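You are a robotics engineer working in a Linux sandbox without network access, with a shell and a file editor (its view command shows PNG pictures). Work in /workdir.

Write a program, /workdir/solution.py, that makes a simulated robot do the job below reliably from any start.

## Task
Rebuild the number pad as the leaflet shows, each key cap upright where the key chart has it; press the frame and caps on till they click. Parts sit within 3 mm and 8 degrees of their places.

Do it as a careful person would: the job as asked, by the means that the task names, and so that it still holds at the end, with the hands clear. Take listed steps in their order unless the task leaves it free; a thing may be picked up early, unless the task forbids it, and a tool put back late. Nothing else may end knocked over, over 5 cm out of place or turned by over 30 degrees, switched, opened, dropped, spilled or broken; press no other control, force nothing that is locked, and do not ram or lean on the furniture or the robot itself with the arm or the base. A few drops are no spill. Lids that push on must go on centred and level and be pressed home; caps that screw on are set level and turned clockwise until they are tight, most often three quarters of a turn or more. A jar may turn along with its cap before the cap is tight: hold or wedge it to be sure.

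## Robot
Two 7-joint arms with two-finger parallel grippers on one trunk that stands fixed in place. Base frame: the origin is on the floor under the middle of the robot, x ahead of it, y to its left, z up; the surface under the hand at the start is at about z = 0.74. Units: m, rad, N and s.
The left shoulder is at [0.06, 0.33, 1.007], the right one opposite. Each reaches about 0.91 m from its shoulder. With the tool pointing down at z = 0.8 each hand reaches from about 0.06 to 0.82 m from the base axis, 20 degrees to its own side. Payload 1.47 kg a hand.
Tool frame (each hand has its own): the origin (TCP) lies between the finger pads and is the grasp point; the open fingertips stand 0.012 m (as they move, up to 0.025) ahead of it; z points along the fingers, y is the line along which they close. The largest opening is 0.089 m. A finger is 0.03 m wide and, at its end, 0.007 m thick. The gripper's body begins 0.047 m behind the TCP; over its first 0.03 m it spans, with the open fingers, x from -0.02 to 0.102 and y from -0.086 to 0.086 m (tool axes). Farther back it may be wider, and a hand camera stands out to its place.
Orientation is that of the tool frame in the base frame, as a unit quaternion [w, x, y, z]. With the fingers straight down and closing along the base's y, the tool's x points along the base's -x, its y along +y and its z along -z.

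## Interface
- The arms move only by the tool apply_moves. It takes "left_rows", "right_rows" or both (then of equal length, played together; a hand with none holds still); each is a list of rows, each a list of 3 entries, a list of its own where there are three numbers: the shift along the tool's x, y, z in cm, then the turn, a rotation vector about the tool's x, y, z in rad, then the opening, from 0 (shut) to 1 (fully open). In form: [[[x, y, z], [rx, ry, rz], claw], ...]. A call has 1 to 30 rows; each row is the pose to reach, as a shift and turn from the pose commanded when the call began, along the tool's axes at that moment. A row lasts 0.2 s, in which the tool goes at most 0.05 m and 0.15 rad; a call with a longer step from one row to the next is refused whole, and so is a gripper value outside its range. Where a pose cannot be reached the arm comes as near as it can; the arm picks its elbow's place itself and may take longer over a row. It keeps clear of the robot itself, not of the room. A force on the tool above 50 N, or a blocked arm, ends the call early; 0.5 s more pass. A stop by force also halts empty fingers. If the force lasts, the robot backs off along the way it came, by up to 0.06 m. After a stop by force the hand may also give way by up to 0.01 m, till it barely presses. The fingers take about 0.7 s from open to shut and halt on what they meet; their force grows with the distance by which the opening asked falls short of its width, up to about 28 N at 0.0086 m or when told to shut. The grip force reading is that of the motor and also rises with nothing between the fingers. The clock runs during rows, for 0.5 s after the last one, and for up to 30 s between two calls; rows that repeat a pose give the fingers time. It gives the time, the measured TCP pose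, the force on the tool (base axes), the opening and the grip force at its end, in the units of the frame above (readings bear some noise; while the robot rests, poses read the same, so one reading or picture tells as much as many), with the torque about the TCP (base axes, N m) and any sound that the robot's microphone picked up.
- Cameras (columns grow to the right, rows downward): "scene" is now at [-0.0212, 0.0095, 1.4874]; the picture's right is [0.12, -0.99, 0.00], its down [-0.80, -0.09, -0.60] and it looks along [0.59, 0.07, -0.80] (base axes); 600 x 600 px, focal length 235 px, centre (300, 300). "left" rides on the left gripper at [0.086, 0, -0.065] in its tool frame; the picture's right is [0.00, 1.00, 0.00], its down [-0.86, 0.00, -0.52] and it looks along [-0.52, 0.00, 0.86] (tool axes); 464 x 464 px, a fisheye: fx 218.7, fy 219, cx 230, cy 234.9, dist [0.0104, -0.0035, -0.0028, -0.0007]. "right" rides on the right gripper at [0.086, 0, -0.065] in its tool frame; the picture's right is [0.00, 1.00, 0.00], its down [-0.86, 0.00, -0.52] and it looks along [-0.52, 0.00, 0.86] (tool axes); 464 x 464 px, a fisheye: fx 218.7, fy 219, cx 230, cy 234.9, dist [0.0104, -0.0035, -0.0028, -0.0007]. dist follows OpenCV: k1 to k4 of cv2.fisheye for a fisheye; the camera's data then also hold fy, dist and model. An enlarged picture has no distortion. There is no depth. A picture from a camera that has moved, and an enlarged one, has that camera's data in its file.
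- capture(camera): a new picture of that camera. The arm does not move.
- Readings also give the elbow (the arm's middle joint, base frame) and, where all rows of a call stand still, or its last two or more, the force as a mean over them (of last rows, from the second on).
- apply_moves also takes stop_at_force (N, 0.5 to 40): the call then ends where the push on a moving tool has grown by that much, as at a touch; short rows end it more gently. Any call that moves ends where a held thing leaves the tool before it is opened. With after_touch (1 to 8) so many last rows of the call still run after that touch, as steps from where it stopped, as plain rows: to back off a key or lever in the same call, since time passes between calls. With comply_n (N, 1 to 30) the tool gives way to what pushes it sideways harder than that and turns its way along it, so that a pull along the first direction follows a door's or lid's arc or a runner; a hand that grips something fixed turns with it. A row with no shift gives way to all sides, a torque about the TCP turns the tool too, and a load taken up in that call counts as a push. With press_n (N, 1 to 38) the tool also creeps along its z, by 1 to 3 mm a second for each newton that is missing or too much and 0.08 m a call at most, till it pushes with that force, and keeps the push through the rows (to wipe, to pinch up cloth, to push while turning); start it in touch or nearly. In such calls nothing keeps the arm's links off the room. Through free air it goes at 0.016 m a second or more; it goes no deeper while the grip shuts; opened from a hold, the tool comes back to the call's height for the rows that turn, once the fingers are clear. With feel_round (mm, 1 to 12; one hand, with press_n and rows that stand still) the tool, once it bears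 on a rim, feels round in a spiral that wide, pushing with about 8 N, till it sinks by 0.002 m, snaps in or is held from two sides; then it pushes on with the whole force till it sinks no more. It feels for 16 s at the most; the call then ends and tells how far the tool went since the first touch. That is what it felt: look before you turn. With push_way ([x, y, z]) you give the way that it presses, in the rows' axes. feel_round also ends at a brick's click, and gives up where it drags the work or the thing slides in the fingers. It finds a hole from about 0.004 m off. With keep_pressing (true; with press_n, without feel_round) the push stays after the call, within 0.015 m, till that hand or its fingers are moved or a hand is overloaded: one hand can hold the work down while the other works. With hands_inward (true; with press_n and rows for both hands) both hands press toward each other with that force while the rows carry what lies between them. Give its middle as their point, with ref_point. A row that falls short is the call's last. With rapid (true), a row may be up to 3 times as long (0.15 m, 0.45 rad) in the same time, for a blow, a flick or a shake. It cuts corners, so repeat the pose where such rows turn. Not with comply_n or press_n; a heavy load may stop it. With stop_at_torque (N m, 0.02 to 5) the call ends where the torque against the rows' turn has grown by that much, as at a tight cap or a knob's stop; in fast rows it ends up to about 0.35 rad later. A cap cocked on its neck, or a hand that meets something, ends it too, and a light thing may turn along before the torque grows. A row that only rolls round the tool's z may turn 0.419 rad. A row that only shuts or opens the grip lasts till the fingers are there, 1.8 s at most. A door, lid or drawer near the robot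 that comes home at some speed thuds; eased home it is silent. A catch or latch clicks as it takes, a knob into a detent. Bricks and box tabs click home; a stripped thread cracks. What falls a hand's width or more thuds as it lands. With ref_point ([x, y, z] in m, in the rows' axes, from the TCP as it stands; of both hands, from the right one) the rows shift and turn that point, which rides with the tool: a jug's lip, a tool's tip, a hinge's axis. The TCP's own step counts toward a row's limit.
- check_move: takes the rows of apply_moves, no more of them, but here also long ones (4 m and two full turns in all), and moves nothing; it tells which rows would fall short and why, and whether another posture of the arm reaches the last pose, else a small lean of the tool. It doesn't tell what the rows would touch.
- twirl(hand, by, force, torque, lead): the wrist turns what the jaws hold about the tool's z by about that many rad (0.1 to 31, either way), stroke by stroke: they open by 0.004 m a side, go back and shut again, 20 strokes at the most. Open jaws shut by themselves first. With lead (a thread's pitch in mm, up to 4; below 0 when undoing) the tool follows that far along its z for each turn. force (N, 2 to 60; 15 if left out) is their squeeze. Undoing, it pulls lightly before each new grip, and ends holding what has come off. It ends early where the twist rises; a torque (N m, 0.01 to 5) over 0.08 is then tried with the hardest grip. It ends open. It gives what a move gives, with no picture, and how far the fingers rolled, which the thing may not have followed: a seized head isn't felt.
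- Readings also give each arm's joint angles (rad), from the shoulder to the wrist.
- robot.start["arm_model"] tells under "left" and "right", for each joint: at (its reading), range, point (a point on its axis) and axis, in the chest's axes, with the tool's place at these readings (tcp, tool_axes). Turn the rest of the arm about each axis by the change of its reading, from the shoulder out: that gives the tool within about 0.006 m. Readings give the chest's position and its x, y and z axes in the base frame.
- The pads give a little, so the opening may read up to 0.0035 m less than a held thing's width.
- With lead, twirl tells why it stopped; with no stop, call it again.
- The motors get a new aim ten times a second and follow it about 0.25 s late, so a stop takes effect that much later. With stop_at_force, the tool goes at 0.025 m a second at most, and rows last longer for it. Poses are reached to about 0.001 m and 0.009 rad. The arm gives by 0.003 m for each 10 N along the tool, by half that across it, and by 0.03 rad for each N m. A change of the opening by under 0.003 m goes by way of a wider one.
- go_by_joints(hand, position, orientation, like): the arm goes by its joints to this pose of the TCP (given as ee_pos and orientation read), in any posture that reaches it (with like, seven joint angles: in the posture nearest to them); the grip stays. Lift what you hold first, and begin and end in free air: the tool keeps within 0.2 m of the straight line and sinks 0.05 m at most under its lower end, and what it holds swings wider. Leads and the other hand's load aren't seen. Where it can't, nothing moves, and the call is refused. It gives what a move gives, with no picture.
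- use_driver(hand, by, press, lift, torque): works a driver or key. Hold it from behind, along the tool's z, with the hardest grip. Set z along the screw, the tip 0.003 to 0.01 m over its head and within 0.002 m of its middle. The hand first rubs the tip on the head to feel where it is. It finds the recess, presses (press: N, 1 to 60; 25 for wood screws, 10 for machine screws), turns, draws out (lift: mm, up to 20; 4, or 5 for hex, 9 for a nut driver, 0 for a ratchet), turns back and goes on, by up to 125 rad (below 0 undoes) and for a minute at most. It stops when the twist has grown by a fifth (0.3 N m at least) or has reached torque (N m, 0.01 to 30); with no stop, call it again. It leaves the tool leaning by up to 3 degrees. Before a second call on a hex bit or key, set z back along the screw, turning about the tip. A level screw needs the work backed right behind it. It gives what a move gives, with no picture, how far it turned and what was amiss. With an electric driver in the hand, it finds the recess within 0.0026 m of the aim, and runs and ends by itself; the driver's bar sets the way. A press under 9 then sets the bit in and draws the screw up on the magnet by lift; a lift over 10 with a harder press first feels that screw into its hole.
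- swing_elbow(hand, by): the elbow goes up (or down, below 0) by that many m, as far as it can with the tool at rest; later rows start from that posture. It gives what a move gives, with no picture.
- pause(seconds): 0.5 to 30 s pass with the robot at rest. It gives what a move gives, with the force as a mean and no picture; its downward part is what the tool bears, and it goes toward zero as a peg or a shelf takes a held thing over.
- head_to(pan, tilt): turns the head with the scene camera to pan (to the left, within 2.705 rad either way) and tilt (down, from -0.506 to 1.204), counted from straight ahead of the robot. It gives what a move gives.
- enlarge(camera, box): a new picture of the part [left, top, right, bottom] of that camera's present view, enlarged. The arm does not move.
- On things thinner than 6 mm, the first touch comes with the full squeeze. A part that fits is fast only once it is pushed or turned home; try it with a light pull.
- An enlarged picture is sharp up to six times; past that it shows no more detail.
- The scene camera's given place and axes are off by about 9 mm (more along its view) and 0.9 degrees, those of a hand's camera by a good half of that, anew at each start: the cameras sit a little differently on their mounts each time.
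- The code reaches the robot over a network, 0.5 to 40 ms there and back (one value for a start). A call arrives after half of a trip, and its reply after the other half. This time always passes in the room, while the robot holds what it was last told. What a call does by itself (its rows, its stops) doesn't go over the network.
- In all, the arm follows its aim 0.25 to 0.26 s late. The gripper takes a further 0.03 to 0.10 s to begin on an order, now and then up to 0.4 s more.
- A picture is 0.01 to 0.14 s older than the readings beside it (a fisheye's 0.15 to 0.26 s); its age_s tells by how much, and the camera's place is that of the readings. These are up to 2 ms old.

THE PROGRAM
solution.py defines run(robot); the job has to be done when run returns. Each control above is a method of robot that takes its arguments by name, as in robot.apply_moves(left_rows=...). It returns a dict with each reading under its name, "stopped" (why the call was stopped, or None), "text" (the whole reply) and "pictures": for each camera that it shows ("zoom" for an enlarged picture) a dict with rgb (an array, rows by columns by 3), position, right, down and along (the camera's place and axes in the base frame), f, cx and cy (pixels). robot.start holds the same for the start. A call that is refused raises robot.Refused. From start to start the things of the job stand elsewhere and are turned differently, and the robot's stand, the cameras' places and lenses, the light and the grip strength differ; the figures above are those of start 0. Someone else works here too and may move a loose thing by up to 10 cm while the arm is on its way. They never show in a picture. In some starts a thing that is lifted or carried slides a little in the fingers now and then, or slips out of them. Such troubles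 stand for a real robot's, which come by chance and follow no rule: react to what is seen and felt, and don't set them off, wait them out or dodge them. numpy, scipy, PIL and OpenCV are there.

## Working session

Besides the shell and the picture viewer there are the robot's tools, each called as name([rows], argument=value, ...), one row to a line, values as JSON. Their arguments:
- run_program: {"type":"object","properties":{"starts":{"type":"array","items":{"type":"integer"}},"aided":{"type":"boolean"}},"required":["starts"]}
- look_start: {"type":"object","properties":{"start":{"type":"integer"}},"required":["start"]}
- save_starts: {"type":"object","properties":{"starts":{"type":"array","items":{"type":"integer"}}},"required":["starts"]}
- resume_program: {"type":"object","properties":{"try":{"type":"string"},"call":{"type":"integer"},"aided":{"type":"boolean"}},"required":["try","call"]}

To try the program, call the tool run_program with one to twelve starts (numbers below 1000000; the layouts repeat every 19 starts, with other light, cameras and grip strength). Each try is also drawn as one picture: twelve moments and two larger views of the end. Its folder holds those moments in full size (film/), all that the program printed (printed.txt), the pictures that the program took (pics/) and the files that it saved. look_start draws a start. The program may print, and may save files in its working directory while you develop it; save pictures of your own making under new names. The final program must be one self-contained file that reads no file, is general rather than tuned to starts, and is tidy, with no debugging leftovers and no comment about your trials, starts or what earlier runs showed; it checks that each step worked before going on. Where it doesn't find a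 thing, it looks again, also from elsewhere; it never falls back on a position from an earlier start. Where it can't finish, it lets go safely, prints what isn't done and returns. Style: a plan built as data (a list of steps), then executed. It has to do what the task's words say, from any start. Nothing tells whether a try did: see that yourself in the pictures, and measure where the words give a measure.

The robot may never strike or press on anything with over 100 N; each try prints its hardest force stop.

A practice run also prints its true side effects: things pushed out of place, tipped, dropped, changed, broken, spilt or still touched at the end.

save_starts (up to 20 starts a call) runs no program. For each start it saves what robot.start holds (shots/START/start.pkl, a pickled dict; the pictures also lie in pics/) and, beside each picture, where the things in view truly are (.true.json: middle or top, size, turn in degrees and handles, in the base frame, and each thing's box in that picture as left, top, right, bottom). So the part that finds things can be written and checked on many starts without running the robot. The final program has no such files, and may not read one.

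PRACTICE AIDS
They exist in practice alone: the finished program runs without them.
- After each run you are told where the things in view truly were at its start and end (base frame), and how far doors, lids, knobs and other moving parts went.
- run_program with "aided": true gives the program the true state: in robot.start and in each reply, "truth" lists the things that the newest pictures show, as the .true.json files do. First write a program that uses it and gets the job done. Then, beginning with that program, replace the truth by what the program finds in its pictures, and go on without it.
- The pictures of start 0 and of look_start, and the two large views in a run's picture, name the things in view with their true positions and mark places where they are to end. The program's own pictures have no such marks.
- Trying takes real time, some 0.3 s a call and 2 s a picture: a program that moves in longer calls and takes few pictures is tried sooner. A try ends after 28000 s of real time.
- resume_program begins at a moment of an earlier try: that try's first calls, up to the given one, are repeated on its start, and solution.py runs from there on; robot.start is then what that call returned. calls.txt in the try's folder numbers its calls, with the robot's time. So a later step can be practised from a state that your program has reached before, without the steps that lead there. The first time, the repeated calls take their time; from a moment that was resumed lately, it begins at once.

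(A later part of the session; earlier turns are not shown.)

run_program(starts=[38,39,40,41,42,43,44,45,46,47,50,55])

```text
start 38: the program ran to its end; ended at 909 s after 765 calls; force stops 0; side effects: none; picture: runs/019_start38/film.png
truly, at the start (base frame, m): keypad case middle [0.614, 0.052, 0.753], turned -101.0 degrees; switch board middle [0.631, 0.184, 0.746], turned -85.0 degrees; top frame middle [0.549, 0.304, 0.752], turned 105.0 degrees; key cap middle [0.631, -0.081, 0.746], turned -151.0 degrees; key cap middle [0.376, 0.048, 0.746], turned -123.0 degrees; key cap middle [0.729, -0.062, 0.746], turned 35.0 degrees; key cap middle [0.441, -0.023, 0.746], turned 64.0 degrees; key cap middle [0.581, -0.043, 0.746], turned -78.0 degrees; key cap middle [0.746, 0.16, 0.746], turned 175.0 degrees; key cap middle [0.448, -0.167, 0.746], turned 141.0 degrees; key cap middle [0.701, -0.127, 0.746], turned -107.0 degrees; key cap middle [0.519, -0.157, 0.746], turned 81.0 degrees; key cap middle [0.684, -0.185, 0.746], turned 37.0 degrees; key cap middle [0.444, 0.059, 0.746], turned -155.0 degrees; key cap middle [0.467, 0.179, 0.746], turned -4.0 degrees; key cap middle [0.584, -0.123, 0.746], turned 78.0 degrees
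truly, at the end (base frame, m): keypad case middle [0.614, 0.052, 0.753], turned -101.0 degrees; switch board middle [0.614, 0.052, 0.763], turned -101.0 degrees; top frame middle [0.614, 0.052, 0.771], turned -101.0 degrees; key cap middle [0.675, 0.06, 0.778], turned -101.0 degrees; key cap middle [0.552, 0.038, 0.774], turned 74.0 degrees; key cap middle [0.441, -0.023, 0.746], turned 64.0 degrees; key cap middle [0.581, -0.043, 0.746], turned -78.0 degrees; key cap middle [0.746, 0.16, 0.746], turned 175.0 degrees; key cap middle [0.448, -0.167, 0.746], turned 141.0 degrees; key cap middle [0.701, -0.127, 0.746], turned -107.0 degrees; key cap middle [0.519, -0.157, 0.746], turned 81.0 degrees; key cap middle [0.684, -0.185, 0.746], turned 37.0 degrees; key cap middle [0.444, 0.059, 0.746], turned -155.0 degrees; key cap middle [0.467, 0.179, 0.746], turned -4.0 degrees; key cap middle [0.584, -0.123, 0.746], turned 78.0 degrees
Trouble while trying to set the switch board on the case's pegs: board does not go onto its seat.
Trouble while trying to set the switch board on the case's pegs: board does not go onto its seat.
Trouble while trying to press on the cap 8: the left arm stopped (left hand): the held thing left the tool; the commanded pose is now the measured one.
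Trouble while trying to press on the cap 8: nothing is seen of 8.
Trouble while trying to press on the cap 8: nothing is seen of 8.
Trouble while trying to press on the cap 8: nothing is seen of 8.
Trouble while trying to press on the cap 8: nothing is seen of 8.
Trouble while trying to press on the cap 8: nothing is seen of 8.
Not done: press on the cap 8; press on the cap 9; press on the cap 4; press on the cap 5; press on the cap 6; press on the cap 1; press on the cap 2; press on the cap 3; press on the cap 0; press on the cap +; press on the cap DEL; press on the cap ENTER.

start 39: the program ran to its end; ended at 341 s after 279 calls; force stops 0; side effects: none; picture: runs/019_start39/film.png
truly, at the start (base frame, m): keypad case middle [0.475, -0.213, 0.753], turned 104.0 degrees; switch board middle [0.532, 0.151, 0.746], turned -58.0 degrees; top frame middle [0.685, 0.314, 0.752], turned -111.0 degrees; key cap middle [0.516, -0.108, 0.746], turned 9.0 degrees; key cap middle [0.736, -0.274, 0.746], turned 155.0 degrees; key cap middle [0.83, -0.114, 0.746], turned 146.0 degrees; key cap middle [0.571, 0.013, 0.746], turned 174.0 degrees; key cap middle [0.744, -0.08, 0.746], turned 145.0 degrees; key cap middle [0.709, -0.23, 0.746], turned -79.0 degrees; key cap middle [0.733, 0.191, 0.746], turned -144.0 degrees; key cap middle [0.62, -0.171, 0.746], turned -113.0 degrees; key cap middle [0.73, 0.055, 0.746], turned 144.0 degrees; key cap middle [0.537, -0.022, 0.746], turned 82.0 degrees; key cap middle [0.584, -0.03, 0.746], turned -90.0 degrees; key cap middle [0.644, 0.031, 0.746], turned 74.0 degrees
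truly, at the end (base frame, m): keypad case middle [0.475, -0.213, 0.753], turned 104.0 degrees; switch board middle [0.532, 0.151, 0.746], turned -58.0 degrees; top frame middle [0.685, 0.314, 0.752], turned -111.0 degrees; key cap middle [0.516, -0.108, 0.746], turned 9.0 degrees; key cap middle [0.736, -0.274, 0.746], turned 155.0 degrees; key cap middle [0.571, 0.013, 0.746], turned 174.0 degrees; key cap middle [0.744, -0.08, 0.746], turned 145.0 degrees; key cap middle [0.709, -0.23, 0.746], turned -79.0 degrees; key cap middle [0.733, 0.191, 0.746], turned -144.0 degrees; key cap middle [0.62, -0.171, 0.746], turned -113.0 degrees; key cap middle [0.73, 0.055, 0.746], turned 144.0 degrees; key cap middle [0.537, -0.022, 0.746], turned 82.0 degrees; key cap middle [0.584, -0.03, 0.746], turned -90.0 degrees; key cap middle [0.644, 0.031, 0.746], turned 74.0 degrees
Trouble while trying to calibrate the left camera: the left camera's views of the case don't agree.
Trouble while trying to calibrate the left camera: the left camera's views of the case don't agree.
Trouble while trying to calibrate the left camera: the left camera's views of the case don't agree.
Trouble while trying to calibrate the left camera: the left camera's views of the case don't agree.
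Trouble while trying to calibrate the left camera: the left camera's views of the case don't agree.
Trouble while trying to calibrate the left camera: the left camera's views of the case don't agree.
Not done: calibrate the left camera; calibrate the right camera; find all parts; measure where the case lies; set the switch board on the case's pegs; press the frame on; press on the cap 7; press on the cap 8; press on the cap 9; press on the cap 4; press on the cap 5; press on the cap 6; press on the cap 1; press on the cap 2; press on the cap 3; press on the cap 0; press on the cap +; press on the cap DEL; press on the cap ENTER.

start 40: the program ran to its end; ended at 956 s after 813 calls; force stops 0; side effects: none; picture: runs/019_start40/film.png
truly, at the start (base frame, m): keypad case middle [0.653, -0.051, 0.753], turned -106.0 degrees; switch board middle [0.566, 0.069, 0.746], turned -86.0 degrees; top frame middle [0.65, 0.175, 0.752], turned -93.0 degrees; key cap middle [0.5, -0.12, 0.746], turned 164.0 degrees; key cap middle [0.523, -0.225, 0.746], turned 134.0 degrees; key cap middle [0.475, -0.181, 0.746], turned 180.0 degrees; key cap middle [0.665, -0.263, 0.746], turned 91.0 degrees; key cap middle [0.408, -0.077, 0.746], turned -46.0 degrees; key cap middle [0.488, -0.349, 0.746], turned -75.0 degrees; key cap middle [0.606, -0.207, 0.746], turned 43.0 degrees; key cap middle [0.433, -0.313, 0.746], turned -15.0 degrees; key cap middle [0.58, -0.354, 0.746], turned 67.0 degrees; key cap middle [0.449, -0.231, 0.746], turned 37.0 degrees; key cap middle [0.677, -0.181, 0.746], turned 21.0 degrees; key cap middle [0.476, -0.075, 0.746], turned -32.0 degrees; key cap middle [0.374, -0.282, 0.746], turned -84.0 degrees
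truly, at the end (base frame, m): keypad case middle [0.639, -0.05, 0.753], turned -107.0 degrees; switch board middle [0.64, -0.05, 0.763], turned -107.0 degrees; top frame middle [0.639, -0.05, 0.771], turned -107.0 degrees; key cap middle [0.701, -0.048, 0.778], turned -105.0 degrees; key cap middle [0.695, -0.067, 0.778], turned -107.0 degrees; key cap middle [0.69, -0.086, 0.778], turned -107.0 degrees; key cap middle [0.673, -0.04, 0.778], turned -107.0 degrees; key cap middle [0.667, -0.059, 0.778], turned -105.0 degrees; key cap middle [0.662, -0.077, 0.778], turned -107.0 degrees; key cap middle [0.645, -0.031, 0.779], turned -107.0 degrees; key cap middle [0.639, -0.05, 0.778], turned -106.0 degrees; key cap middle [0.633, -0.069, 0.778], turned -107.0 degrees; key cap middle [0.616, -0.023, 0.778], turned -106.0 degrees; key cap middle [0.611, -0.042, 0.778], turned -107.0 degrees; key cap middle [0.605, -0.06, 0.778], turned -107.0 degrees; key cap middle [0.582, -0.033, 0.778], turned -107.0 degrees
Trouble while trying to press the frame on: the left hand did not get to where it was going.
Trouble while trying to press the frame on: frame is not where it was.
The number pad is rebuilt.

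start 41: the program ran to its end; ended at 1006 s after 860 calls; force stops 0; side effects: none; picture: runs/019_start41/film.png
truly, at the start (base frame, m): keypad case middle [0.597, 0.053, 0.753], turned -94.0 degrees; switch board middle [0.697, 0.174, 0.746], turned -92.0 degrees; top frame middle [0.725, 0.322, 0.752], turned -87.0 degrees; key cap middle [0.653, -0.228, 0.746], turned 59.0 degrees; key cap middle [0.745, 0.061, 0.746], turned 84.0 degrees; key cap middle [0.77, -0.107, 0.746], turned 103.0 degrees; key cap middle [0.824, -0.133, 0.746], turned -165.0 degrees; key cap middle [0.807, -0.045, 0.746], turned 150.0 degrees; key cap middle [0.679, -0.109, 0.746], turned -96.0 degrees; key cap middle [0.532, 0.19, 0.746], turned -156.0 degrees; key cap middle [0.707, -0.155, 0.746], turned -24.0 degrees; key cap middle [0.581, -0.091, 0.746], turned 86.0 degrees; key cap middle [0.532, -0.052, 0.746], turned 83.0 degrees; key cap middle [0.815, 0.054, 0.746], turned 50.0 degrees; key cap middle [0.743, -0.05, 0.746], turned 149.0 degrees; key cap middle [0.815, 0.152, 0.746], turned 106.0 degrees
truly, at the end (base frame, m): keypad case middle [0.598, 0.054, 0.753], turned -94.0 degrees; switch board middle [0.598, 0.054, 0.763], turned -94.0 degrees; top frame middle [0.598, 0.054, 0.771], turned -94.0 degrees; key cap middle [0.657, 0.07, 0.778], turned -98.0 degrees; key cap middle [0.656, 0.05, 0.778], turned -94.0 degrees; key cap middle [0.655, 0.031, 0.778], turned -94.0 degrees; key cap middle [0.628, 0.072, 0.778], turned -94.0 degrees; key cap middle [0.626, 0.052, 0.778], turned -94.0 degrees; key cap middle [0.625, 0.033, 0.778], turned -93.0 degrees; key cap middle [0.598, 0.074, 0.778], turned -95.0 degrees; key cap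 middle [0.597, 0.054, 0.778], turned -94.0 degrees; key cap middle [0.596, 0.035, 0.778], turned -91.0 degrees; key cap middle [0.569, 0.076, 0.778], turned -93.0 degrees; key cap middle [0.568, 0.056, 0.778], turned -94.0 degrees; key cap middle [0.566, 0.037, 0.778], turned -93.0 degrees; key cap middle [0.538, 0.058, 0.778], turned -94.0 degrees
The number pad is rebuilt.

start 42: the program ran to its end; ended at 918 s after 741 calls; force stops 0; side effects: none; picture: runs/019_start42/film.png
truly, at the start (base frame, m): keypad case middle [0.596, -0.01, 0.753], turned -90.0 degrees; switch board middle [0.613, 0.088, 0.746], turned -91.0 degrees; top frame middle [0.521, 0.234, 0.752], turned -96.0 degrees; key cap middle [0.738, -0.017, 0.746], turned -55.0 degrees; key cap middle [0.534, -0.152, 0.746], turned -19.0 degrees; key cap middle [0.452, -0.151, 0.746], turned 111.0 degrees; key cap middle [0.675, 0.208, 0.746], turned -76.0 degrees; key cap middle [0.481, -0.248, 0.746], turned 134.0 degrees; key cap middle [0.652, -0.287, 0.746], turned 139.0 degrees; key cap middle [0.569, -0.092, 0.746], turned -7.0 degrees; key cap middle [0.473, -0.07, 0.746], turned 100.0 degrees; key cap middle [0.45, 0.008, 0.746], turned -163.0 degrees; key cap middle [0.627, -0.136, 0.746], turned 130.0 degrees; key cap middle [0.623, 0.147, 0.746], turned 161.0 degrees; key cap middle [0.565, -0.212, 0.746], turned -25.0 degrees; key cap middle [0.669, -0.115, 0.746], turned -100.0 degrees
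truly, at the end (base frame, m): keypad case middle [0.596, -0.01, 0.753], turned -90.0 degrees; switch board middle [0.596, -0.009, 0.763], turned -90.0 degrees; top frame middle [0.596, -0.01, 0.771], turned -90.0 degrees; key cap middle [0.654, 0.01, 0.778], turned -90.0 degrees; key cap middle [0.654, -0.009, 0.778], turned -90.0 degrees; key cap middle [0.654, -0.029, 0.778], turned -85.0 degrees; key cap middle [0.675, 0.208, 0.746], turned -76.0 degrees; key cap middle [0.481, -0.248, 0.746], turned 134.0 degrees; key cap middle [0.652, -0.287, 0.746], turned 139.0 degrees; key cap middle [0.569, -0.092, 0.746], turned -7.0 degrees; key cap middle [0.473, -0.07, 0.746], turned 100.0 degrees; key cap middle [0.45, 0.008, 0.746], turned -163.0 degrees; key cap middle [0.627, -0.136, 0.746], turned 130.0 degrees; key cap middle [0.623, 0.147, 0.746], turned 161.0 degrees; key cap middle [0.565, -0.212, 0.746], turned -25.0 degrees; key cap middle [0.669, -0.115, 0.746], turned -100.0 degrees
Trouble while trying to press on the cap 7: 7 is not where it was.
Trouble while trying to press on the cap 9: 9 does not sit home.
Trouble while trying to press on the cap 9: nothing is seen of 9.
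Trouble while trying to press on the cap 9: nothing is seen of 9.
Trouble while trying to press on the cap 9: nothing is seen of 9.
Trouble while trying to press on the cap 9: nothing is seen of 9.
Trouble while trying to press on the cap 9: nothing is seen of 9.
Not done: press on the cap 9; press on the cap 4; press on the cap 5; press on the cap 6; press on the cap 1; press on the cap 2; press on the cap 3; press on the cap 0; press on the cap +; press on the cap DEL; press on the cap ENTER.

start 43: the program ran to its end; ended at 965 s after 880 calls; force stops 0; side effects: none; picture: runs/019_start43/film.png
truly, at the start (base frame, m): keypad case middle [0.6, 0.05, 0.753], turned -84.0 degrees; switch board middle [0.596, 0.165, 0.746], turned -87.0 degrees; top frame middle [0.526, 0.303, 0.752], turned 112.0 degrees; key cap middle [0.711, -0.185, 0.746], turned -22.0 degrees; key cap middle [0.435, -0.012, 0.746], turned -61.0 degrees; key cap middle [0.388, -0.019, 0.746], turned -38.0 degrees; key cap middle [0.389, 0.095, 0.746], turned 169.0 degrees; key cap middle [0.615, -0.103, 0.746], turned 129.0 degrees; key cap middle [0.499, -0.098, 0.746], turned 94.0 degrees; key cap middle [0.566, -0.228, 0.746], turned -116.0 degrees; key cap middle [0.659, -0.134, 0.746], turned -117.0 degrees; key cap middle [0.464, 0.093, 0.746], turned -29.0 degrees; key cap middle [0.57, -0.131, 0.746], turned 105.0 degrees; key cap middle [0.552, -0.069, 0.746], turned 8.0 degrees; key cap middle [0.633, -0.048, 0.746], turned 88.0 degrees; key cap middle [0.687, 0.273, 0.746], turned -149.0 degrees
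truly, at the end (base frame, m): keypad case middle [0.6, 0.05, 0.753], turned -84.0 degrees; switch board middle [0.601, 0.05, 0.763], turned -84.0 degrees; top frame middle [0.6, 0.05, 0.771], turned -84.0 degrees; key cap middle [0.657, 0.076, 0.778], turned -83.0 degrees; key cap middle [0.659, 0.056, 0.778], turned -84.0 degrees; key cap middle [0.661, 0.037, 0.778], turned -84.0 degrees; key cap middle [0.627, 0.073, 0.778], turned -82.0 degrees; key cap middle [0.629, 0.053, 0.778], turned -82.0 degrees; key cap middle [0.631, 0.034, 0.778], turned -84.0 degrees; key cap middle [0.598, 0.07, 0.778], turned -84.0 degrees; key cap middle [0.6, 0.05, 0.778], turned -84.0 degrees; key cap middle [0.587, 0.034, 0.775], turned -71.0 degrees; key cap middle [0.57, -0.131, 0.746], turned 105.0 degrees; key cap middle [0.552, -0.069, 0.746], turned 8.0 degrees; key cap middle [0.633, -0.048, 0.746], turned 88.0 degrees; key cap middle [0.687, 0.273, 0.746], turned -149.0 degrees
Trouble while trying to press the frame on: the left hand did not get to where it was going.
Trouble while trying to press on the cap 3: the right arm stopped (right hand): the held thing left the tool; the commanded pose is now the measured one.
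Trouble while trying to press on the cap 3: nothing is seen of 3.
Trouble while trying to press on the cap 3: nothing is seen of 3.
Trouble while trying to press on the cap 3: nothing is seen of 3.
Trouble while trying to press on the cap 3: nothing is seen of 3.
Trouble while trying to press on the cap 3: nothing is seen of 3.
Not done: press on the cap 3; press on the cap 0; press on the cap +; press on the cap DEL; press on the cap ENTER.

start 44: the program ran to its end; ended at 538 s after 422 calls; force stops 0; side effects: none; picture: runs/019_start44/film.png
truly, at the start (base frame, m): keypad case middle [0.657, 0.009, 0.753], turned -98.0 degrees; switch board middle [0.67, 0.12, 0.746], turned -84.0 degrees; top frame middle [0.641, 0.239, 0.752], turned -87.0 degrees; key cap middle [0.526, -0.031, 0.746], turned 48.0 degrees; key cap middle [0.642, -0.18, 0.746], turned -95.0 degrees; key cap middle [0.461, 0.067, 0.746], turned -68.0 degrees; key cap middle [0.42, -0.105, 0.746], turned -17.0 degrees; key cap middle [0.487, -0.193, 0.746], turned -9.0 degrees; key cap middle [0.475, 0.104, 0.746], turned -2.0 degrees; key cap middle [0.76, -0.087, 0.746], turned -178.0 degrees; key cap middle [0.532, 0.06, 0.746], turned -7.0 degrees; key cap middle [0.593, -0.082, 0.746], turned 148.0 degrees; key cap middle [0.541, -0.123, 0.746], turned 107.0 degrees; key cap middle [0.693, -0.087, 0.746], turned -91.0 degrees; key cap middle [0.582, -0.246, 0.746], turned 67.0 degrees; key cap middle [0.493, -0.293, 0.746], turned 4.0 degrees
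truly, at the end (base frame, m): keypad case middle [0.62, 0.01, 0.753], turned -98.0 degrees; switch board middle [0.624, 0.018, 0.77], turned -96.0 degrees; top frame middle [0.641, 0.239, 0.752], turned -87.0 degrees; key cap middle [0.489, -0.07, 0.746], turned 49.0 degrees; key cap middle [0.642, -0.18, 0.746], turned -95.0 degrees; key cap middle [0.461, 0.067, 0.746], turned -68.0 degrees; key cap middle [0.42, -0.105, 0.746], turned -17.0 degrees; key cap middle [0.487, -0.193, 0.746], turned -9.0 degrees; key cap middle [0.475, 0.104, 0.746], turned -2.0 degrees; key cap middle [0.531, 0.109, 0.746], turned -7.0 degrees; key cap middle [0.593, -0.082, 0.746], turned 148.0 degrees; key cap middle [0.541, -0.123, 0.746], turned 107.0 degrees; key cap middle [0.693, -0.087, 0.746], turned -91.0 degrees; key cap middle [0.582, -0.246, 0.746], turned 67.0 degrees; key cap middle [0.493, -0.293, 0.746], turned 4.0 degrees
Trouble while trying to set the switch board on the case's pegs: board has slipped out of the fingers.
Trouble while trying to set the switch board on the case's pegs: case is not where it was.
Trouble while trying to set the switch board on the case's pegs: case is not where it was.
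Trouble while trying to set the switch board on the case's pegs: case is not where it was.
Trouble while trying to set the switch board on the case's pegs: case is not where it was.
Trouble while trying to set the switch board on the case's pegs: case is not where it was.
Not done: set the switch board on the case's pegs; press the frame on; press on the cap 7; press on the cap 8; press on the cap 9; press on the cap 4; press on the cap 5; press on the cap 6; press on the cap 1; press on the cap 2; press on the cap 3; press on the cap 0; press on the cap +; press on the cap DEL; press on the cap ENTER.

start 45: the program ran to its end; ended at 678 s after 533 calls; force stops 0; side effects: none; picture: runs/019_start45/film.png
truly, at the start (base frame, m): keypad case middle [0.594, -0.023, 0.753], turned -91.0 degrees; switch board middle [0.527, 0.131, 0.746], turned -85.0 degrees; top frame middle [0.608, 0.267, 0.752], turned 65.0 degrees; key cap middle [0.341, -0.094, 0.746], turned 99.0 degrees; key cap middle [0.724, -0.084, 0.746], turned 149.0 degrees; key cap middle [0.441, -0.049, 0.746], turned 4.0 degrees; key cap middle [0.551, -0.312, 0.746], turned 10.0 degrees; key cap middle [0.74, 0.072, 0.746], turned -137.0 degrees; key cap middle [0.435, -0.239, 0.746], turned -37.0 degrees; key cap middle [0.379, -0.051, 0.746], turned 137.0 degrees; key cap middle [0.565, -0.102, 0.746], turned 24.0 degrees; key cap middle [0.472, -0.127, 0.746], turned -53.0 degrees; key cap middle [0.581, -0.142, 0.746], turned 122.0 degrees; key cap middle [0.65, -0.155, 0.746], turned 154.0 degrees; key cap middle [0.454, -0.291, 0.746], turned -10.0 degrees; key cap middle [0.632, -0.206, 0.746], turned -167.0 degrees
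truly, at the end (base frame, m): keypad case middle [0.594, -0.023, 0.753], turned -91.0 degrees; switch board middle [0.594, -0.023, 0.763], turned -91.0 degrees; top frame middle [0.594, -0.023, 0.771], turned -91.0 degrees; key cap middle [0.652, -0.004, 0.779], turned -91.0 degrees; key cap middle [0.724, -0.084, 0.746], turned 149.0 degrees; key cap middle [0.441, -0.049, 0.746], turned 4.0 degrees; key cap middle [0.551, -0.312, 0.746], turned 10.0 degrees; key cap middle [0.74, 0.072, 0.746], turned -137.0 degrees; key cap middle [0.435, -0.239, 0.746], turned -37.0 degrees; key cap middle [0.379, -0.051, 0.746], turned 137.0 degrees; key cap middle [0.565, -0.102, 0.746], turned 24.0 degrees; key cap middle [0.472, -0.127, 0.746], turned -53.0 degrees; key cap middle [0.581, -0.142, 0.746], turned 122.0 degrees; key cap middle [0.65, -0.155, 0.746], turned 154.0 degrees; key cap middle [0.454, -0.291, 0.746], turned -10.0 degrees; key cap middle [0.632, -0.206, 0.746], turned -167.0 degrees
Trouble while trying to press on the cap 7: the left hand did not get to where it was going.
Trouble while trying to press on the cap 7: nothing is seen of 7.
Trouble while trying to press on the cap 7: nothing is seen of 7.
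Trouble while trying to press on the cap 7: nothing is seen of 7.
Trouble while trying to press on the cap 7: nothing is seen of 7.
Trouble while trying to press on the cap 7: nothing is seen of 7.
Not done: press on the cap 7; press on the cap 8; press on the cap 9; press on the cap 4; press on the cap 5; press on the cap 6; press on the cap 1; press on the cap 2; press on the cap 3; press on the cap 0; press on the cap +; press on the cap DEL; press on the cap ENTER.

start 46: the program ran to its end; ended at 875 s after 779 calls; force stops 0; side effects: none; picture: runs/019_start46/film.png
truly, at the start (base frame, m): keypad case middle [0.596, 0.04, 0.753], turned -90.0 degrees; switch board middle [0.61, 0.159, 0.746], turned -87.0 degrees; top frame middle [0.605, 0.343, 0.752], turned 87.0 degrees; key cap middle [0.413, 0.071, 0.746], turned -119.0 degrees; key cap middle [0.464, -0.029, 0.746], turned -85.0 degrees; key cap middle [0.442, 0.14, 0.746], turned 133.0 degrees; key cap middle [0.736, 0.162, 0.746], turned -148.0 degrees; key cap middle [0.513, -0.072, 0.746], turned -56.0 degrees; key cap middle [0.711, -0.145, 0.746], turned 166.0 degrees; key cap middle [0.733, -0.013, 0.746], turned 88.0 degrees; key cap middle [0.611, -0.032, 0.746], turned 79.0 degrees; key cap middle [0.589, -0.08, 0.746], turned 160.0 degrees; key cap middle [0.661, -0.049, 0.746], turned 159.0 degrees; key cap middle [0.498, 0.122, 0.746], turned -34.0 degrees; key cap middle [0.464, -0.204, 0.746], turned -155.0 degrees; scrap tray middle [0.586, 0.448, 0.75], turned -90.0 degrees
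truly, at the end (base frame, m): keypad case middle [0.596, 0.04, 0.753], turned -90.0 degrees; switch board middle [0.596, 0.04, 0.763], turned -90.0 degrees; top frame middle [0.596, 0.04, 0.772], turned -90.0 degrees; key cap middle [0.654, 0.06, 0.778], turned -91.0 degrees; key cap middle [0.654, 0.04, 0.778], turned -92.0 degrees; key cap middle [0.654, 0.021, 0.778], turned -89.0 degrees; key cap middle [0.625, 0.06, 0.778], turned -89.0 degrees; key cap middle [0.625, 0.04, 0.778], turned -90.0 degrees; key cap middle [0.625, 0.021, 0.778], turned -91.0 degrees; key cap middle [0.595, 0.06, 0.778], turned -90.0 degrees; key cap middle [0.58, 0.043, 0.775], turned 123.0 degrees; key cap middle [0.72, 0.028, 0.746], turned -162.0 degrees; key cap middle [0.589, -0.08, 0.746], turned 160.0 degrees; key cap middle [0.661, -0.049, 0.746], turned 159.0 degrees; key cap middle [0.498, 0.122, 0.746], turned -34.0 degrees; key cap middle [0.464, -0.204, 0.746], turned -155.0 degrees
Trouble while trying to press on the cap 2: the right arm stopped (right hand): the held thing left the tool; the commanded pose is now the measured one.
Trouble while trying to press on the cap 2: nothing is seen of 2.
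Trouble while trying to press on the cap 2: nothing is seen of 2.
Trouble while trying to press on the cap 2: nothing is seen of 2.
Trouble while trying to press on the cap 2: nothing is seen of 2.
Trouble while trying to press on the cap 2: nothing is seen of 2.
Not done: press on the cap 2; press on the cap 3; press on the cap 0; press on the cap +; press on the cap DEL; press on the cap ENTER.

start 47: the program ran to its end; ended at 963 s after 859 calls; force stops 0; side effects: none; picture: runs/019_start47/film.png
truly, at the start (base frame, m): keypad case middle [0.43, -0.013, 0.753], turned -94.0 degrees; switch board middle [0.601, 0.112, 0.746], turned -93.0 degrees; top frame middle [0.581, 0.254, 0.752], turned 69.0 degrees; key cap middle [0.62, -0.064, 0.746], turned 24.0 degrees; key cap middle [0.64, -0.017, 0.746], turned -111.0 degrees; key cap middle [0.589, -0.159, 0.746], turned -17.0 degrees; key cap middle [0.711, 0.075, 0.746], turned 142.0 degrees; key cap middle [0.685, -0.021, 0.746], turned -114.0 degrees; key cap middle [0.577, -0.016, 0.746], turned 166.0 degrees; key cap middle [0.592, -0.351, 0.746], turned -130.0 degrees; key cap middle [0.398, -0.118, 0.746], turned 123.0 degrees; key cap middle [0.625, -0.102, 0.746], turned 3.0 degrees; key cap middle [0.657, -0.164, 0.746], turned 14.0 degrees; key cap middle [0.438, -0.262, 0.746], turned -3.0 degrees; key cap middle [0.554, -0.189, 0.746], turned 94.0 degrees; key cap middle [0.473, -0.152, 0.746], turned 166.0 degrees
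truly, at the end (base frame, m): keypad case middle [0.432, -0.016, 0.753], turned -94.0 degrees; switch board middle [0.432, -0.016, 0.763], turned -94.0 degrees; top frame middle [0.432, -0.016, 0.771], turned -94.0 degrees; key cap middle [0.491, -0.001, 0.778], turned -94.0 degrees; key cap middle [0.49, -0.02, 0.778], turned -94.0 degrees; key cap middle [0.488, -0.04, 0.778], turned -93.0 degrees; key cap middle [0.462, 0.001, 0.778], turned -94.0 degrees; key cap middle [0.46, -0.018, 0.778], turned -94.0 degrees; key cap middle [0.459, -0.037, 0.778], turned -94.0 degrees; key cap middle [0.432, 0.004, 0.778], turned -94.0 degrees; key cap middle [0.431, -0.016, 0.778], turned -94.0 degrees; key cap middle [0.429, -0.035, 0.778], turned -94.0 degrees; key cap middle [0.657, -0.164, 0.746], turned 14.0 degrees; key cap middle [0.438, -0.262, 0.746], turned -3.0 degrees; key cap middle [0.554, -0.189, 0.746], turned 94.0 degrees; key cap middle [0.473, -0.152, 0.746], turned 166.0 degrees
Trouble while trying to press on the cap 9: 9 is not where it was.
Trouble while trying to press on the cap 3: 3 does not sit home.
Trouble while trying to press on the cap 3: nothing is seen of 3.
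Trouble while trying to press on the cap 3: nothing is seen of 3.
Trouble while trying to press on the cap 3: nothing is seen of 3.
Trouble while trying to press on the cap 3: nothing is seen of 3.
Trouble while trying to press on the cap 3: nothing is seen of 3.
Not done: press on the cap 3; press on the cap 0; press on the cap +; press on the cap DEL; press on the cap ENTER.

start 50: the program ran to its end; ended at 818 s after 665 calls; force stops 0; side effects: none; picture: runs/019_start50/film.png
truly, at the start (base frame, m): keypad case middle [0.701, 0.028, 0.753], turned -88.0 degrees; switch board middle [0.698, 0.164, 0.746], turned -94.0 degrees; top frame middle [0.67, 0.307, 0.752], turned 97.0 degrees; key cap middle [0.802, 0.102, 0.746], turned 78.0 degrees; key cap middle [0.754, -0.244, 0.746], turned 9.0 degrees; key cap middle [0.574, 0.212, 0.746], turned 170.0 degrees; key cap middle [0.737, -0.131, 0.746], turned 41.0 degrees; key cap middle [0.636, -0.092, 0.746], turned 16.0 degrees; key cap middle [0.549, 0.078, 0.746], turned 131.0 degrees; key cap middle [0.712, -0.299, 0.746], turned 129.0 degrees; key cap middle [0.778, -0.195, 0.746], turned 154.0 degrees; key cap middle [0.437, -0.083, 0.746], turned 171.0 degrees; key cap middle [0.517, 0.013, 0.746], turned -34.0 degrees; key cap middle [0.551, -0.106, 0.746], turned 131.0 degrees; key cap middle [0.763, -0.047, 0.746], turned 154.0 degrees; key cap middle [0.61, -0.23, 0.746], turned 90.0 degrees
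truly, at the end (base frame, m): keypad case middle [0.632, 0.05, 0.753], turned -88.0 degrees; switch board middle [0.632, 0.05, 0.763], turned -88.0 degrees; top frame middle [0.669, 0.31, 0.752], turned 98.0 degrees; key cap middle [0.802, 0.102, 0.746], turned 78.0 degrees; key cap middle [0.754, -0.244, 0.746], turned 9.0 degrees; key cap middle [0.574, 0.212, 0.746], turned 170.0 degrees; key cap middle [0.737, -0.131, 0.746], turned 41.0 degrees; key cap middle [0.636, -0.092, 0.746], turned 16.0 degrees; key cap middle [0.481, 0.079, 0.746], turned 132.0 degrees; key cap middle [0.712, -0.299, 0.746], turned 129.0 degrees; key cap middle [0.778, -0.195, 0.746], turned 154.0 degrees; key cap middle [0.437, -0.083, 0.746], turned 171.0 degrees; key cap middle [0.49, -0.011, 0.746], turned -33.0 degrees; key cap middle [0.551, -0.106, 0.746], turned 131.0 degrees; key cap middle [0.763, -0.047, 0.746], turned 154.0 degrees; key cap middle [0.61, -0.23, 0.746], turned 90.0 degrees
Trouble while trying to press the frame on: the left hand did not get to where it was going.
Trouble while trying to press the frame on: the left hand did not get to where it was going.
Trouble while trying to press the frame on: frame does not go onto its seat.
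Trouble while trying to press the frame on: the left hand did not get to where it was going.
Trouble while trying to press the frame on: the left hand did not get to where it was going.
Trouble while trying to press the frame on: the left hand did not get to where it was going.
Not done: press the frame on; press on the cap 7; press on the cap 8; press on the cap 9; press on the cap 4; press on the cap 5; press on the cap 6; press on the cap 1; press on the cap 2; press on the cap 3; press on the cap 0; press on the cap +; press on the cap DEL; press on the cap ENTER.

start 55: the program ran to its end; ended at 1057 s after 877 calls; force stops 0; side effects: none; picture: runs/019_start55/film.png
truly, at the start (base frame, m): keypad case middle [0.687, 0.015, 0.753], turned -88.0 degrees; switch board middle [0.693, 0.113, 0.746], turned -88.0 degrees; top frame middle [0.706, 0.223, 0.752], turned -92.0 degrees; key cap middle [0.818, -0.267, 0.746], turned 77.0 degrees; key cap middle [0.729, -0.212, 0.746], turned 135.0 degrees; key cap middle [0.823, 0.034, 0.746], turned 170.0 degrees; key cap middle [0.6, -0.066, 0.746], turned -51.0 degrees; key cap middle [0.663, -0.289, 0.746], turned 47.0 degrees; key cap middle [0.586, -0.11, 0.746], turned 90.0 degrees; key cap middle [0.745, -0.091, 0.746], turned -80.0 degrees; key cap middle [0.585, -0.182, 0.746], turned 74.0 degrees; key cap middle [0.739, -0.131, 0.746], turned 69.0 degrees; key cap middle [0.639, -0.066, 0.746], turned -8.0 degrees; key cap middle [0.538, -0.004, 0.746], turned 114.0 degrees; key cap middle [0.812, -0.08, 0.746], turned -46.0 degrees; key cap middle [0.66, -0.182, 0.746], turned 127.0 degrees
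truly, at the end (base frame, m): keypad case middle [0.621, 0.009, 0.753], turned -88.0 degrees; switch board middle [0.621, 0.009, 0.763], turned -88.0 degrees; top frame middle [0.621, 0.009, 0.771], turned -88.0 degrees; key cap middle [0.678, 0.031, 0.778], turned -88.0 degrees; key cap middle [0.679, 0.012, 0.778], turned -90.0 degrees; key cap middle [0.68, -0.008, 0.778], turned -87.0 degrees; key cap middle [0.649, 0.03, 0.778], turned -88.0 degrees; key cap middle [0.65, 0.01, 0.778], turned -87.0 degrees; key cap middle [0.65, -0.009, 0.778], turned -88.0 degrees; key cap middle [0.619, 0.029, 0.778], turned -86.0 degrees; key cap middle [0.62, 0.009, 0.778], turned -88.0 degrees; key cap middle [0.621, -0.01, 0.778], turned -88.0 degrees; key cap middle [0.59, 0.028, 0.778], turned -88.0 degrees; key cap middle [0.591, 0.008, 0.778], turned -88.0 degrees; key cap middle [0.591, -0.011, 0.778], turned -88.0 degrees; key cap middle [0.561, 0.007, 0.778], turned -88.0 degrees
The number pad is rebuilt.
```

```bash
cd /workdir/runs; grep -H -E "END|levels|mount" 019_start*/log.txt | awk '!/mount/ || ++c%3==0' | sed 's/019_start//; s/\/log.txt//; s/np.float64//g' | cut -c1-120 | head -70
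```

```text
38:  87.2 #62     mount left [ 2.6 -0.8 -7.  -0.5  0.   0.4] miss 0.39
38: 116.3 #85     mount right [-2.1  2.5 -0.6 -0.3 -0.6 -0. ] miss 0.47
38: 908.7 #765 END real 1490 {'left': (0.7404999999999999), 'right': (0.7407999999999999)}
39:  84.9 #63     mount left [-4.2 28.3 27.2  7.7  1.4  1.9] miss 1.52
39: 135.0 #105     mount left [-2.9 31.4 37.3  8.3  2.4  0.9] miss 2.58
39: 185.5 #147     mount left [ 0.4 27.  33.2  7.6  1.9 -0.1] miss 3.86
39: 234.7 #189     mount left [-6.  26.2 29.   7.3  1.9  1.5] miss 4.63
39: 283.6 #231     mount left [ 0.  29.1 32.   7.8  1.4  0. ] miss 4.71
39: 332.6 #273     mount left [ 0.1 29.1 33.1  7.9  1.4  0.1] miss 2.15
39: 341.2 #279 END real 406 {'left': (0.7405999999999999), 'right': (0.7404999999999999)}
40:  86.4 #63     mount left [ 0.2 -2.1 -2.9 -0.5  0.2  0.1] miss 0.27
40: 116.5 #87     mount right [ 2.4 -1.5 -5.4  0.5 -0.6 -0.2] miss 0.21
40: 956.4 #813 END real 1537 {'left': (0.7406999999999999), 'right': (0.7406999999999999)}
41:  84.8 #62     mount left [-1.4 -7.8  6.  -0.4 -0.  -0.2] miss 0.41
41: 112.7 #85     mount right [ 2.6 -2.9  4.7  0.1  0.1 -0.2] miss 0.27
41:1005.7 #860 END real 1468 {'left': (0.7406999999999999), 'right': (0.7408999999999999)}
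42:  86.1 #62     mount left [-0.2 -4.   1.5 -0.1 -0.3 -0.5] miss 0.20
42: 114.2 #85     mount right [ 1.5 -4.8 -2.   0.3 -0.3  0.5] miss 0.35
42: 917.8 #741 END real 1459 {'left': (0.7407999999999999), 'right': (0.7406999999999999)}
43:  85.8 #62     mount left [ -7.    0.6 -10.6   0.3   0.4   0.6] miss 0.33
43: 113.9 #85     mount right [-2.9  0.4  1.7  0.3  0.1 -0.4] miss 0.27
43: 965.5 #880 END real 1506 {'left': (0.7406999999999999), 'right': (0.7408999999999999)}
44:  84.0 #64     mount left [-5.8 -3.5 -2.8  0.4  0.2  0.1] miss 0.44
44: 115.3 #88     mount right [ 0.6  0.3 -8.1  0.2 -0.   0.2] miss 0.23
44: 538.2 #422 END real 928 {'left': (0.7407999999999999), 'right': (0.7406999999999999)}
45:  88.7 #65     mount left [ 5.9 -2.2  3.8 -0.4  0.3  0.7] miss 0.65
45: 117.2 #88     mount right [  0.4   2.1 -11.5  -0.2  -0.   -0. ] miss 0.25
45: 677.6 #533 END real 1215 {'left': (0.7406999999999999), 'right': (0.7408999999999999)}
46:  85.5 #64     mount left [ 1.2  0.9 -0.9 -0.  -0.1  0.1] miss 0.25
46: 113.5 #87     mount right [-1.3  0.6 -3.2 -0.3 -0.3 -0.2] miss 0.31
46: 875.5 #779 END real 1408 {'left': (0.7405999999999999), 'right': (0.7407999999999999)}
47:  90.2 #64     mount left [-2.8 -2.6 -1.7 -0.4 -0.3 -0.3] miss 0.60
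47: 117.3 #86     mount right [ 3.   4.4 -1.6  0.  -0.1  0.3] miss 0.27
47: 963.2 #859 END real 1515 {'left': (0.7406999999999999), 'right': (0.7407999999999999)}
50:  88.3 #63     mount left [ 1.2  0.6  4.7  0.2 -0.2 -0.2] miss 0.39
50: 116.8 #87     mount right [ 3.  -0.7  1.4  0.2  0.2  0.6] miss 0.41
50: 818.5 #665 END real 1274 {'left': (0.7405999999999999), 'right': (0.7405999999999999)}
55:  87.3 #63     mount left [ 0.8 -3.  -1.5 -0.4 -0.   0.3] miss 0.51
55: 117.6 #87     mount right [0.8 1.  1.9 0.4 0.3 0.6] miss 0.28
55:1056.9 #877 END real 1488 {'left': (0.7404999999999999), 'right': (0.7407999999999999)}
```

```bash
cd /workdir/runs; f(){ grep -v "rec \['7', '8'\]" 019_start$1/log.txt | sed 's/the force on the tool changed by as much as was asked.*/force/; s/apply_moves STOP stopped in//' | cut -c1-150; }; f 38 | sed -n '12,85p'
```

```text
 129.8 #98     rec ['frame'] [548.9 305.3] ('frame', 1.71, array([-1.3,  0.4,  0. , -0. , -0. , -2.6])) grain 0.68
 173.8 #129     rec ['case'] [614.1  52.2] ('case', 1.68, array([ 0.2,  0.1,  0. , -0. ,  0. ,  0. ])) grain 0.63
 173.8 #129 PICK board left cost 0.5 rank 0.0 final [631.2 184.5]
 176.1 #132     rec ['board'] [631.2 184.5] ('board', 1.7, array([ 0.3, -0.3, -0. ,  0. ,  0. ,  0. ])) grain 0.42
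 184.4 #138   picked True gap 58.8
 186.4 #141   grip share 0.92 [ 0.2  0.9  0.1  0.3 -0.8  0.1] gap 58.8
 188.9 #144   pad share 1.00 [ 0.4  0.  -0.   0.  -0.   0. ] grain 0.40
 191.8 #148     align off [ 0.4 -0.2  0.7]
 194.0 #149      row 8 (left hand): force
 197.2 #153   grip share 0.93 [-0.   1.1  0.2  0.2  0.4  0.2] gap 58.8
 199.4 #156   pad share 0.97 [-0.   0.6  0.   0.   0.  -0. ] grain 0.41
 202.9 #159      row 7 (left hand): force
 206.1 #163   grip share 0.91 [-0.1  1.   0.1  0.6  0.6  0.1] gap 58.8
 208.3 #166   pad share 1.00 [-0.2 -0.1  0.   0.   0.  -0. ] grain 0.40
 213.5 #171      row 8 (left hand): force
 216.9 #175   grip share 0.93 [-0.1  1.   0.1  0.9  0.7  0.1] gap 58.8
 219.2 #178   pad share 1.00 [ 0.1 -0.  -0.   0.  -0.   0.1] grain 0.40
 221.9 #180      row 7 (left hand): force
 224.1 #182 PRINT Trouble while trying to set the switch board on the case's pegs: board does not go onto its seat.
 224.1 #182 RECOVER
 226.3 #184   set down [630. 180.]
 230.3 #187      row 7 (left hand): force
 240.8 #198     rec ['case'] [613.7  55.6] ('case', 1.86, array([ 3. ,  0.9,  0. ,  0. ,  0. , -1.5])) grain 0.64
 240.8 #199     rec ['board'] [631.5 180.2] ('board', 1.77, array([-0.3,  0.2, -0. , -0. ,  0. , -3.5])) grain 0.58
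 240.8 #200     rec ['frame'] [549.  304.9] ('frame', 1.71, array([-0.7,  0.4, -0. , -0. ,  0. , -2.5])) grain 0.68
 287.5 #233     rec ['case'] [614.1  52.5] ('case', 1.67, array([ 0.9,  0.2,  0. , -0. ,  0. ,  0. ])) grain 0.62
 287.5 #233 PICK board left cost 0.5 rank 0.0 final [631.6 180.5]
 289.8 #236     rec ['board'] [631.6 180.5] ('board', 1.71, array([ 0.6, -0.5, -0. ,  0. , -0. , -0.1])) grain 0.42
 297.9 #242   picked True gap 58.7
 300.0 #245   grip share 0.90 [ 0.3 -1.   0.2  0.2 -1.1  0. ] gap 58.7
 302.4 #248   pad share 1.00 [ 0.1  0.9 -0.   0.   0.   0. ] grain 0.40
 306.2 #251      row 9 (left hand): force
 309.4 #255   grip share 0.97 [ 0.2 -1.2 -0.1  0.1 -0.4 -0. ] gap 58.7
 311.6 #258   pad share 1.00 [-0.1 -0.4  0.   0.   0.  -0. ] grain 0.40
 314.6 #260      row 8 (left hand): force
 317.7 #264   grip share 0.95 [-0.  -0.8  0.3  0.4  0.4  0. ] gap 58.7
 320.0 #267   pad share 0.97 [ 0.3  0.  -0.  -0.  -0.   0.1] grain 0.40
 322.7 #269      row 7 (left hand): force
 325.9 #273   grip share 0.92 [-0.  -0.9  0.2  0.6  0.5 -0. ] gap 58.7
 328.1 #276   pad share 1.00 [-0.3  0.  -0.  -0.  -0.  -0.1] grain 0.40
 331.0 #278      row 8 (left hand): force
 333.1 #280 PRINT Trouble while trying to set the switch board on the case's pegs: board does not go onto its seat.
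 333.1 #280 RECOVER
 335.3 #282   set down [630. 180.]
 349.8 #296     rec ['case'] [613.2  55.7] ('case', 1.87, array([ 3.3,  1.7,  0. ,  0. ,  0. , -1.5])) grain 0.64
 349.8 #297     rec ['board'] [630.9 180.3] ('board', 1.78, array([-1.5, -1.8, -0. , -0. ,  0. , -3.7])) grain 0.58
 349.8 #298     rec ['frame'] [548.5 305. ] ('frame', 1.71, array([-1. , -0.1,  0. , -0. , -0. , -2.6])) grain 0.68
 391.7 #329     rec ['case'] [614.3  52.2] ('case', 1.68, array([ 0.3,  0.1,  0. , -0. ,  0. ,  0.1])) grain 0.62
 391.7 #329 PICK board left cost 0.5 rank 0.0 final [628.9 181.5]
 394.0 #332     rec ['board'] [628.9 181.5] ('board', 1.7, array([ 0.4, -0.5, -0. ,  0. ,  0. ,  0. ])) grain 0.42
 403.6 #340   picked True gap 58.9
 405.7 #343   grip share 0.89 [ 0.3  0.4  0.9  0.5 -0.7  0. ] gap 58.9
 408.1 #346   pad share 1.00 [ 0.3  0.  -0.  -0.  -0.  -0. ] grain 0.40
 412.4 #349      row 11 (left hand): force
 413.5 #350   inserted board [ 0.1 -0.3  1.  -0.3  0.2  0. ]
 420.0 #357   home board True ('0.95', array([ 0.1, -0.5, -0. ,  0. , -0. , -0. ]))
 420.0 #357 PICK frame left cost 2.4 rank 2.0 final [548.8 304.1]
 425.9 #361     rec ['frame'] [548.8 304.1] ('frame', 1.72, array([-0.3, -0.1,  0. , -0. , -0. , -0. ])) grain 0.46
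 434.6 #367   picked True gap 86.1
 442.9 #374   grip share 0.93 [ 0.1  1.6 -1.7  2.  -0.1  0. ] gap 86.1
 444.9 #377   pad share 0.99 [ 0.2 -1.   0.  -0.   0.   0. ] grain 0.39
 450.9 #381     apply_moves   ['heard: snap']
 452.0 #382   inserted frame [-0.   0.6 -0.6  0.2 -0.1 -0.1]
 458.9 #389   home frame True ('1.00', array([-0.4,  1. , -0. ,  0. , -0. , -0.1]))
 458.9 #389 PICK 7 right cost 1.1 rank 0.0 final [631.2 -80.2]
 480.2 #405   picked True gap 15.7
 480.2 #405   set down [630. -70.]
 483.8 #408      row 6 (right hand): force
 487.9 #412 PICK 7 left cost 2.4 rank 0.0 final [630. -70.]
 511.3 #431   picked True gap 15.6
 514.8 #435   grip share 1.00 [-0.9 -0.  -0.1 -0.   0.7  0. ] gap 15.6
 517.2 #438   pad share 0.96 [-0.2  0.8 -0.  -0.   0.  -0.1] grain 0.31
 522.5 #442      row 12 (left hand): force
 523.5 #443   inserted 7 [-0.1 -0.5  4.3 -0.4  0.1  0.3]
```

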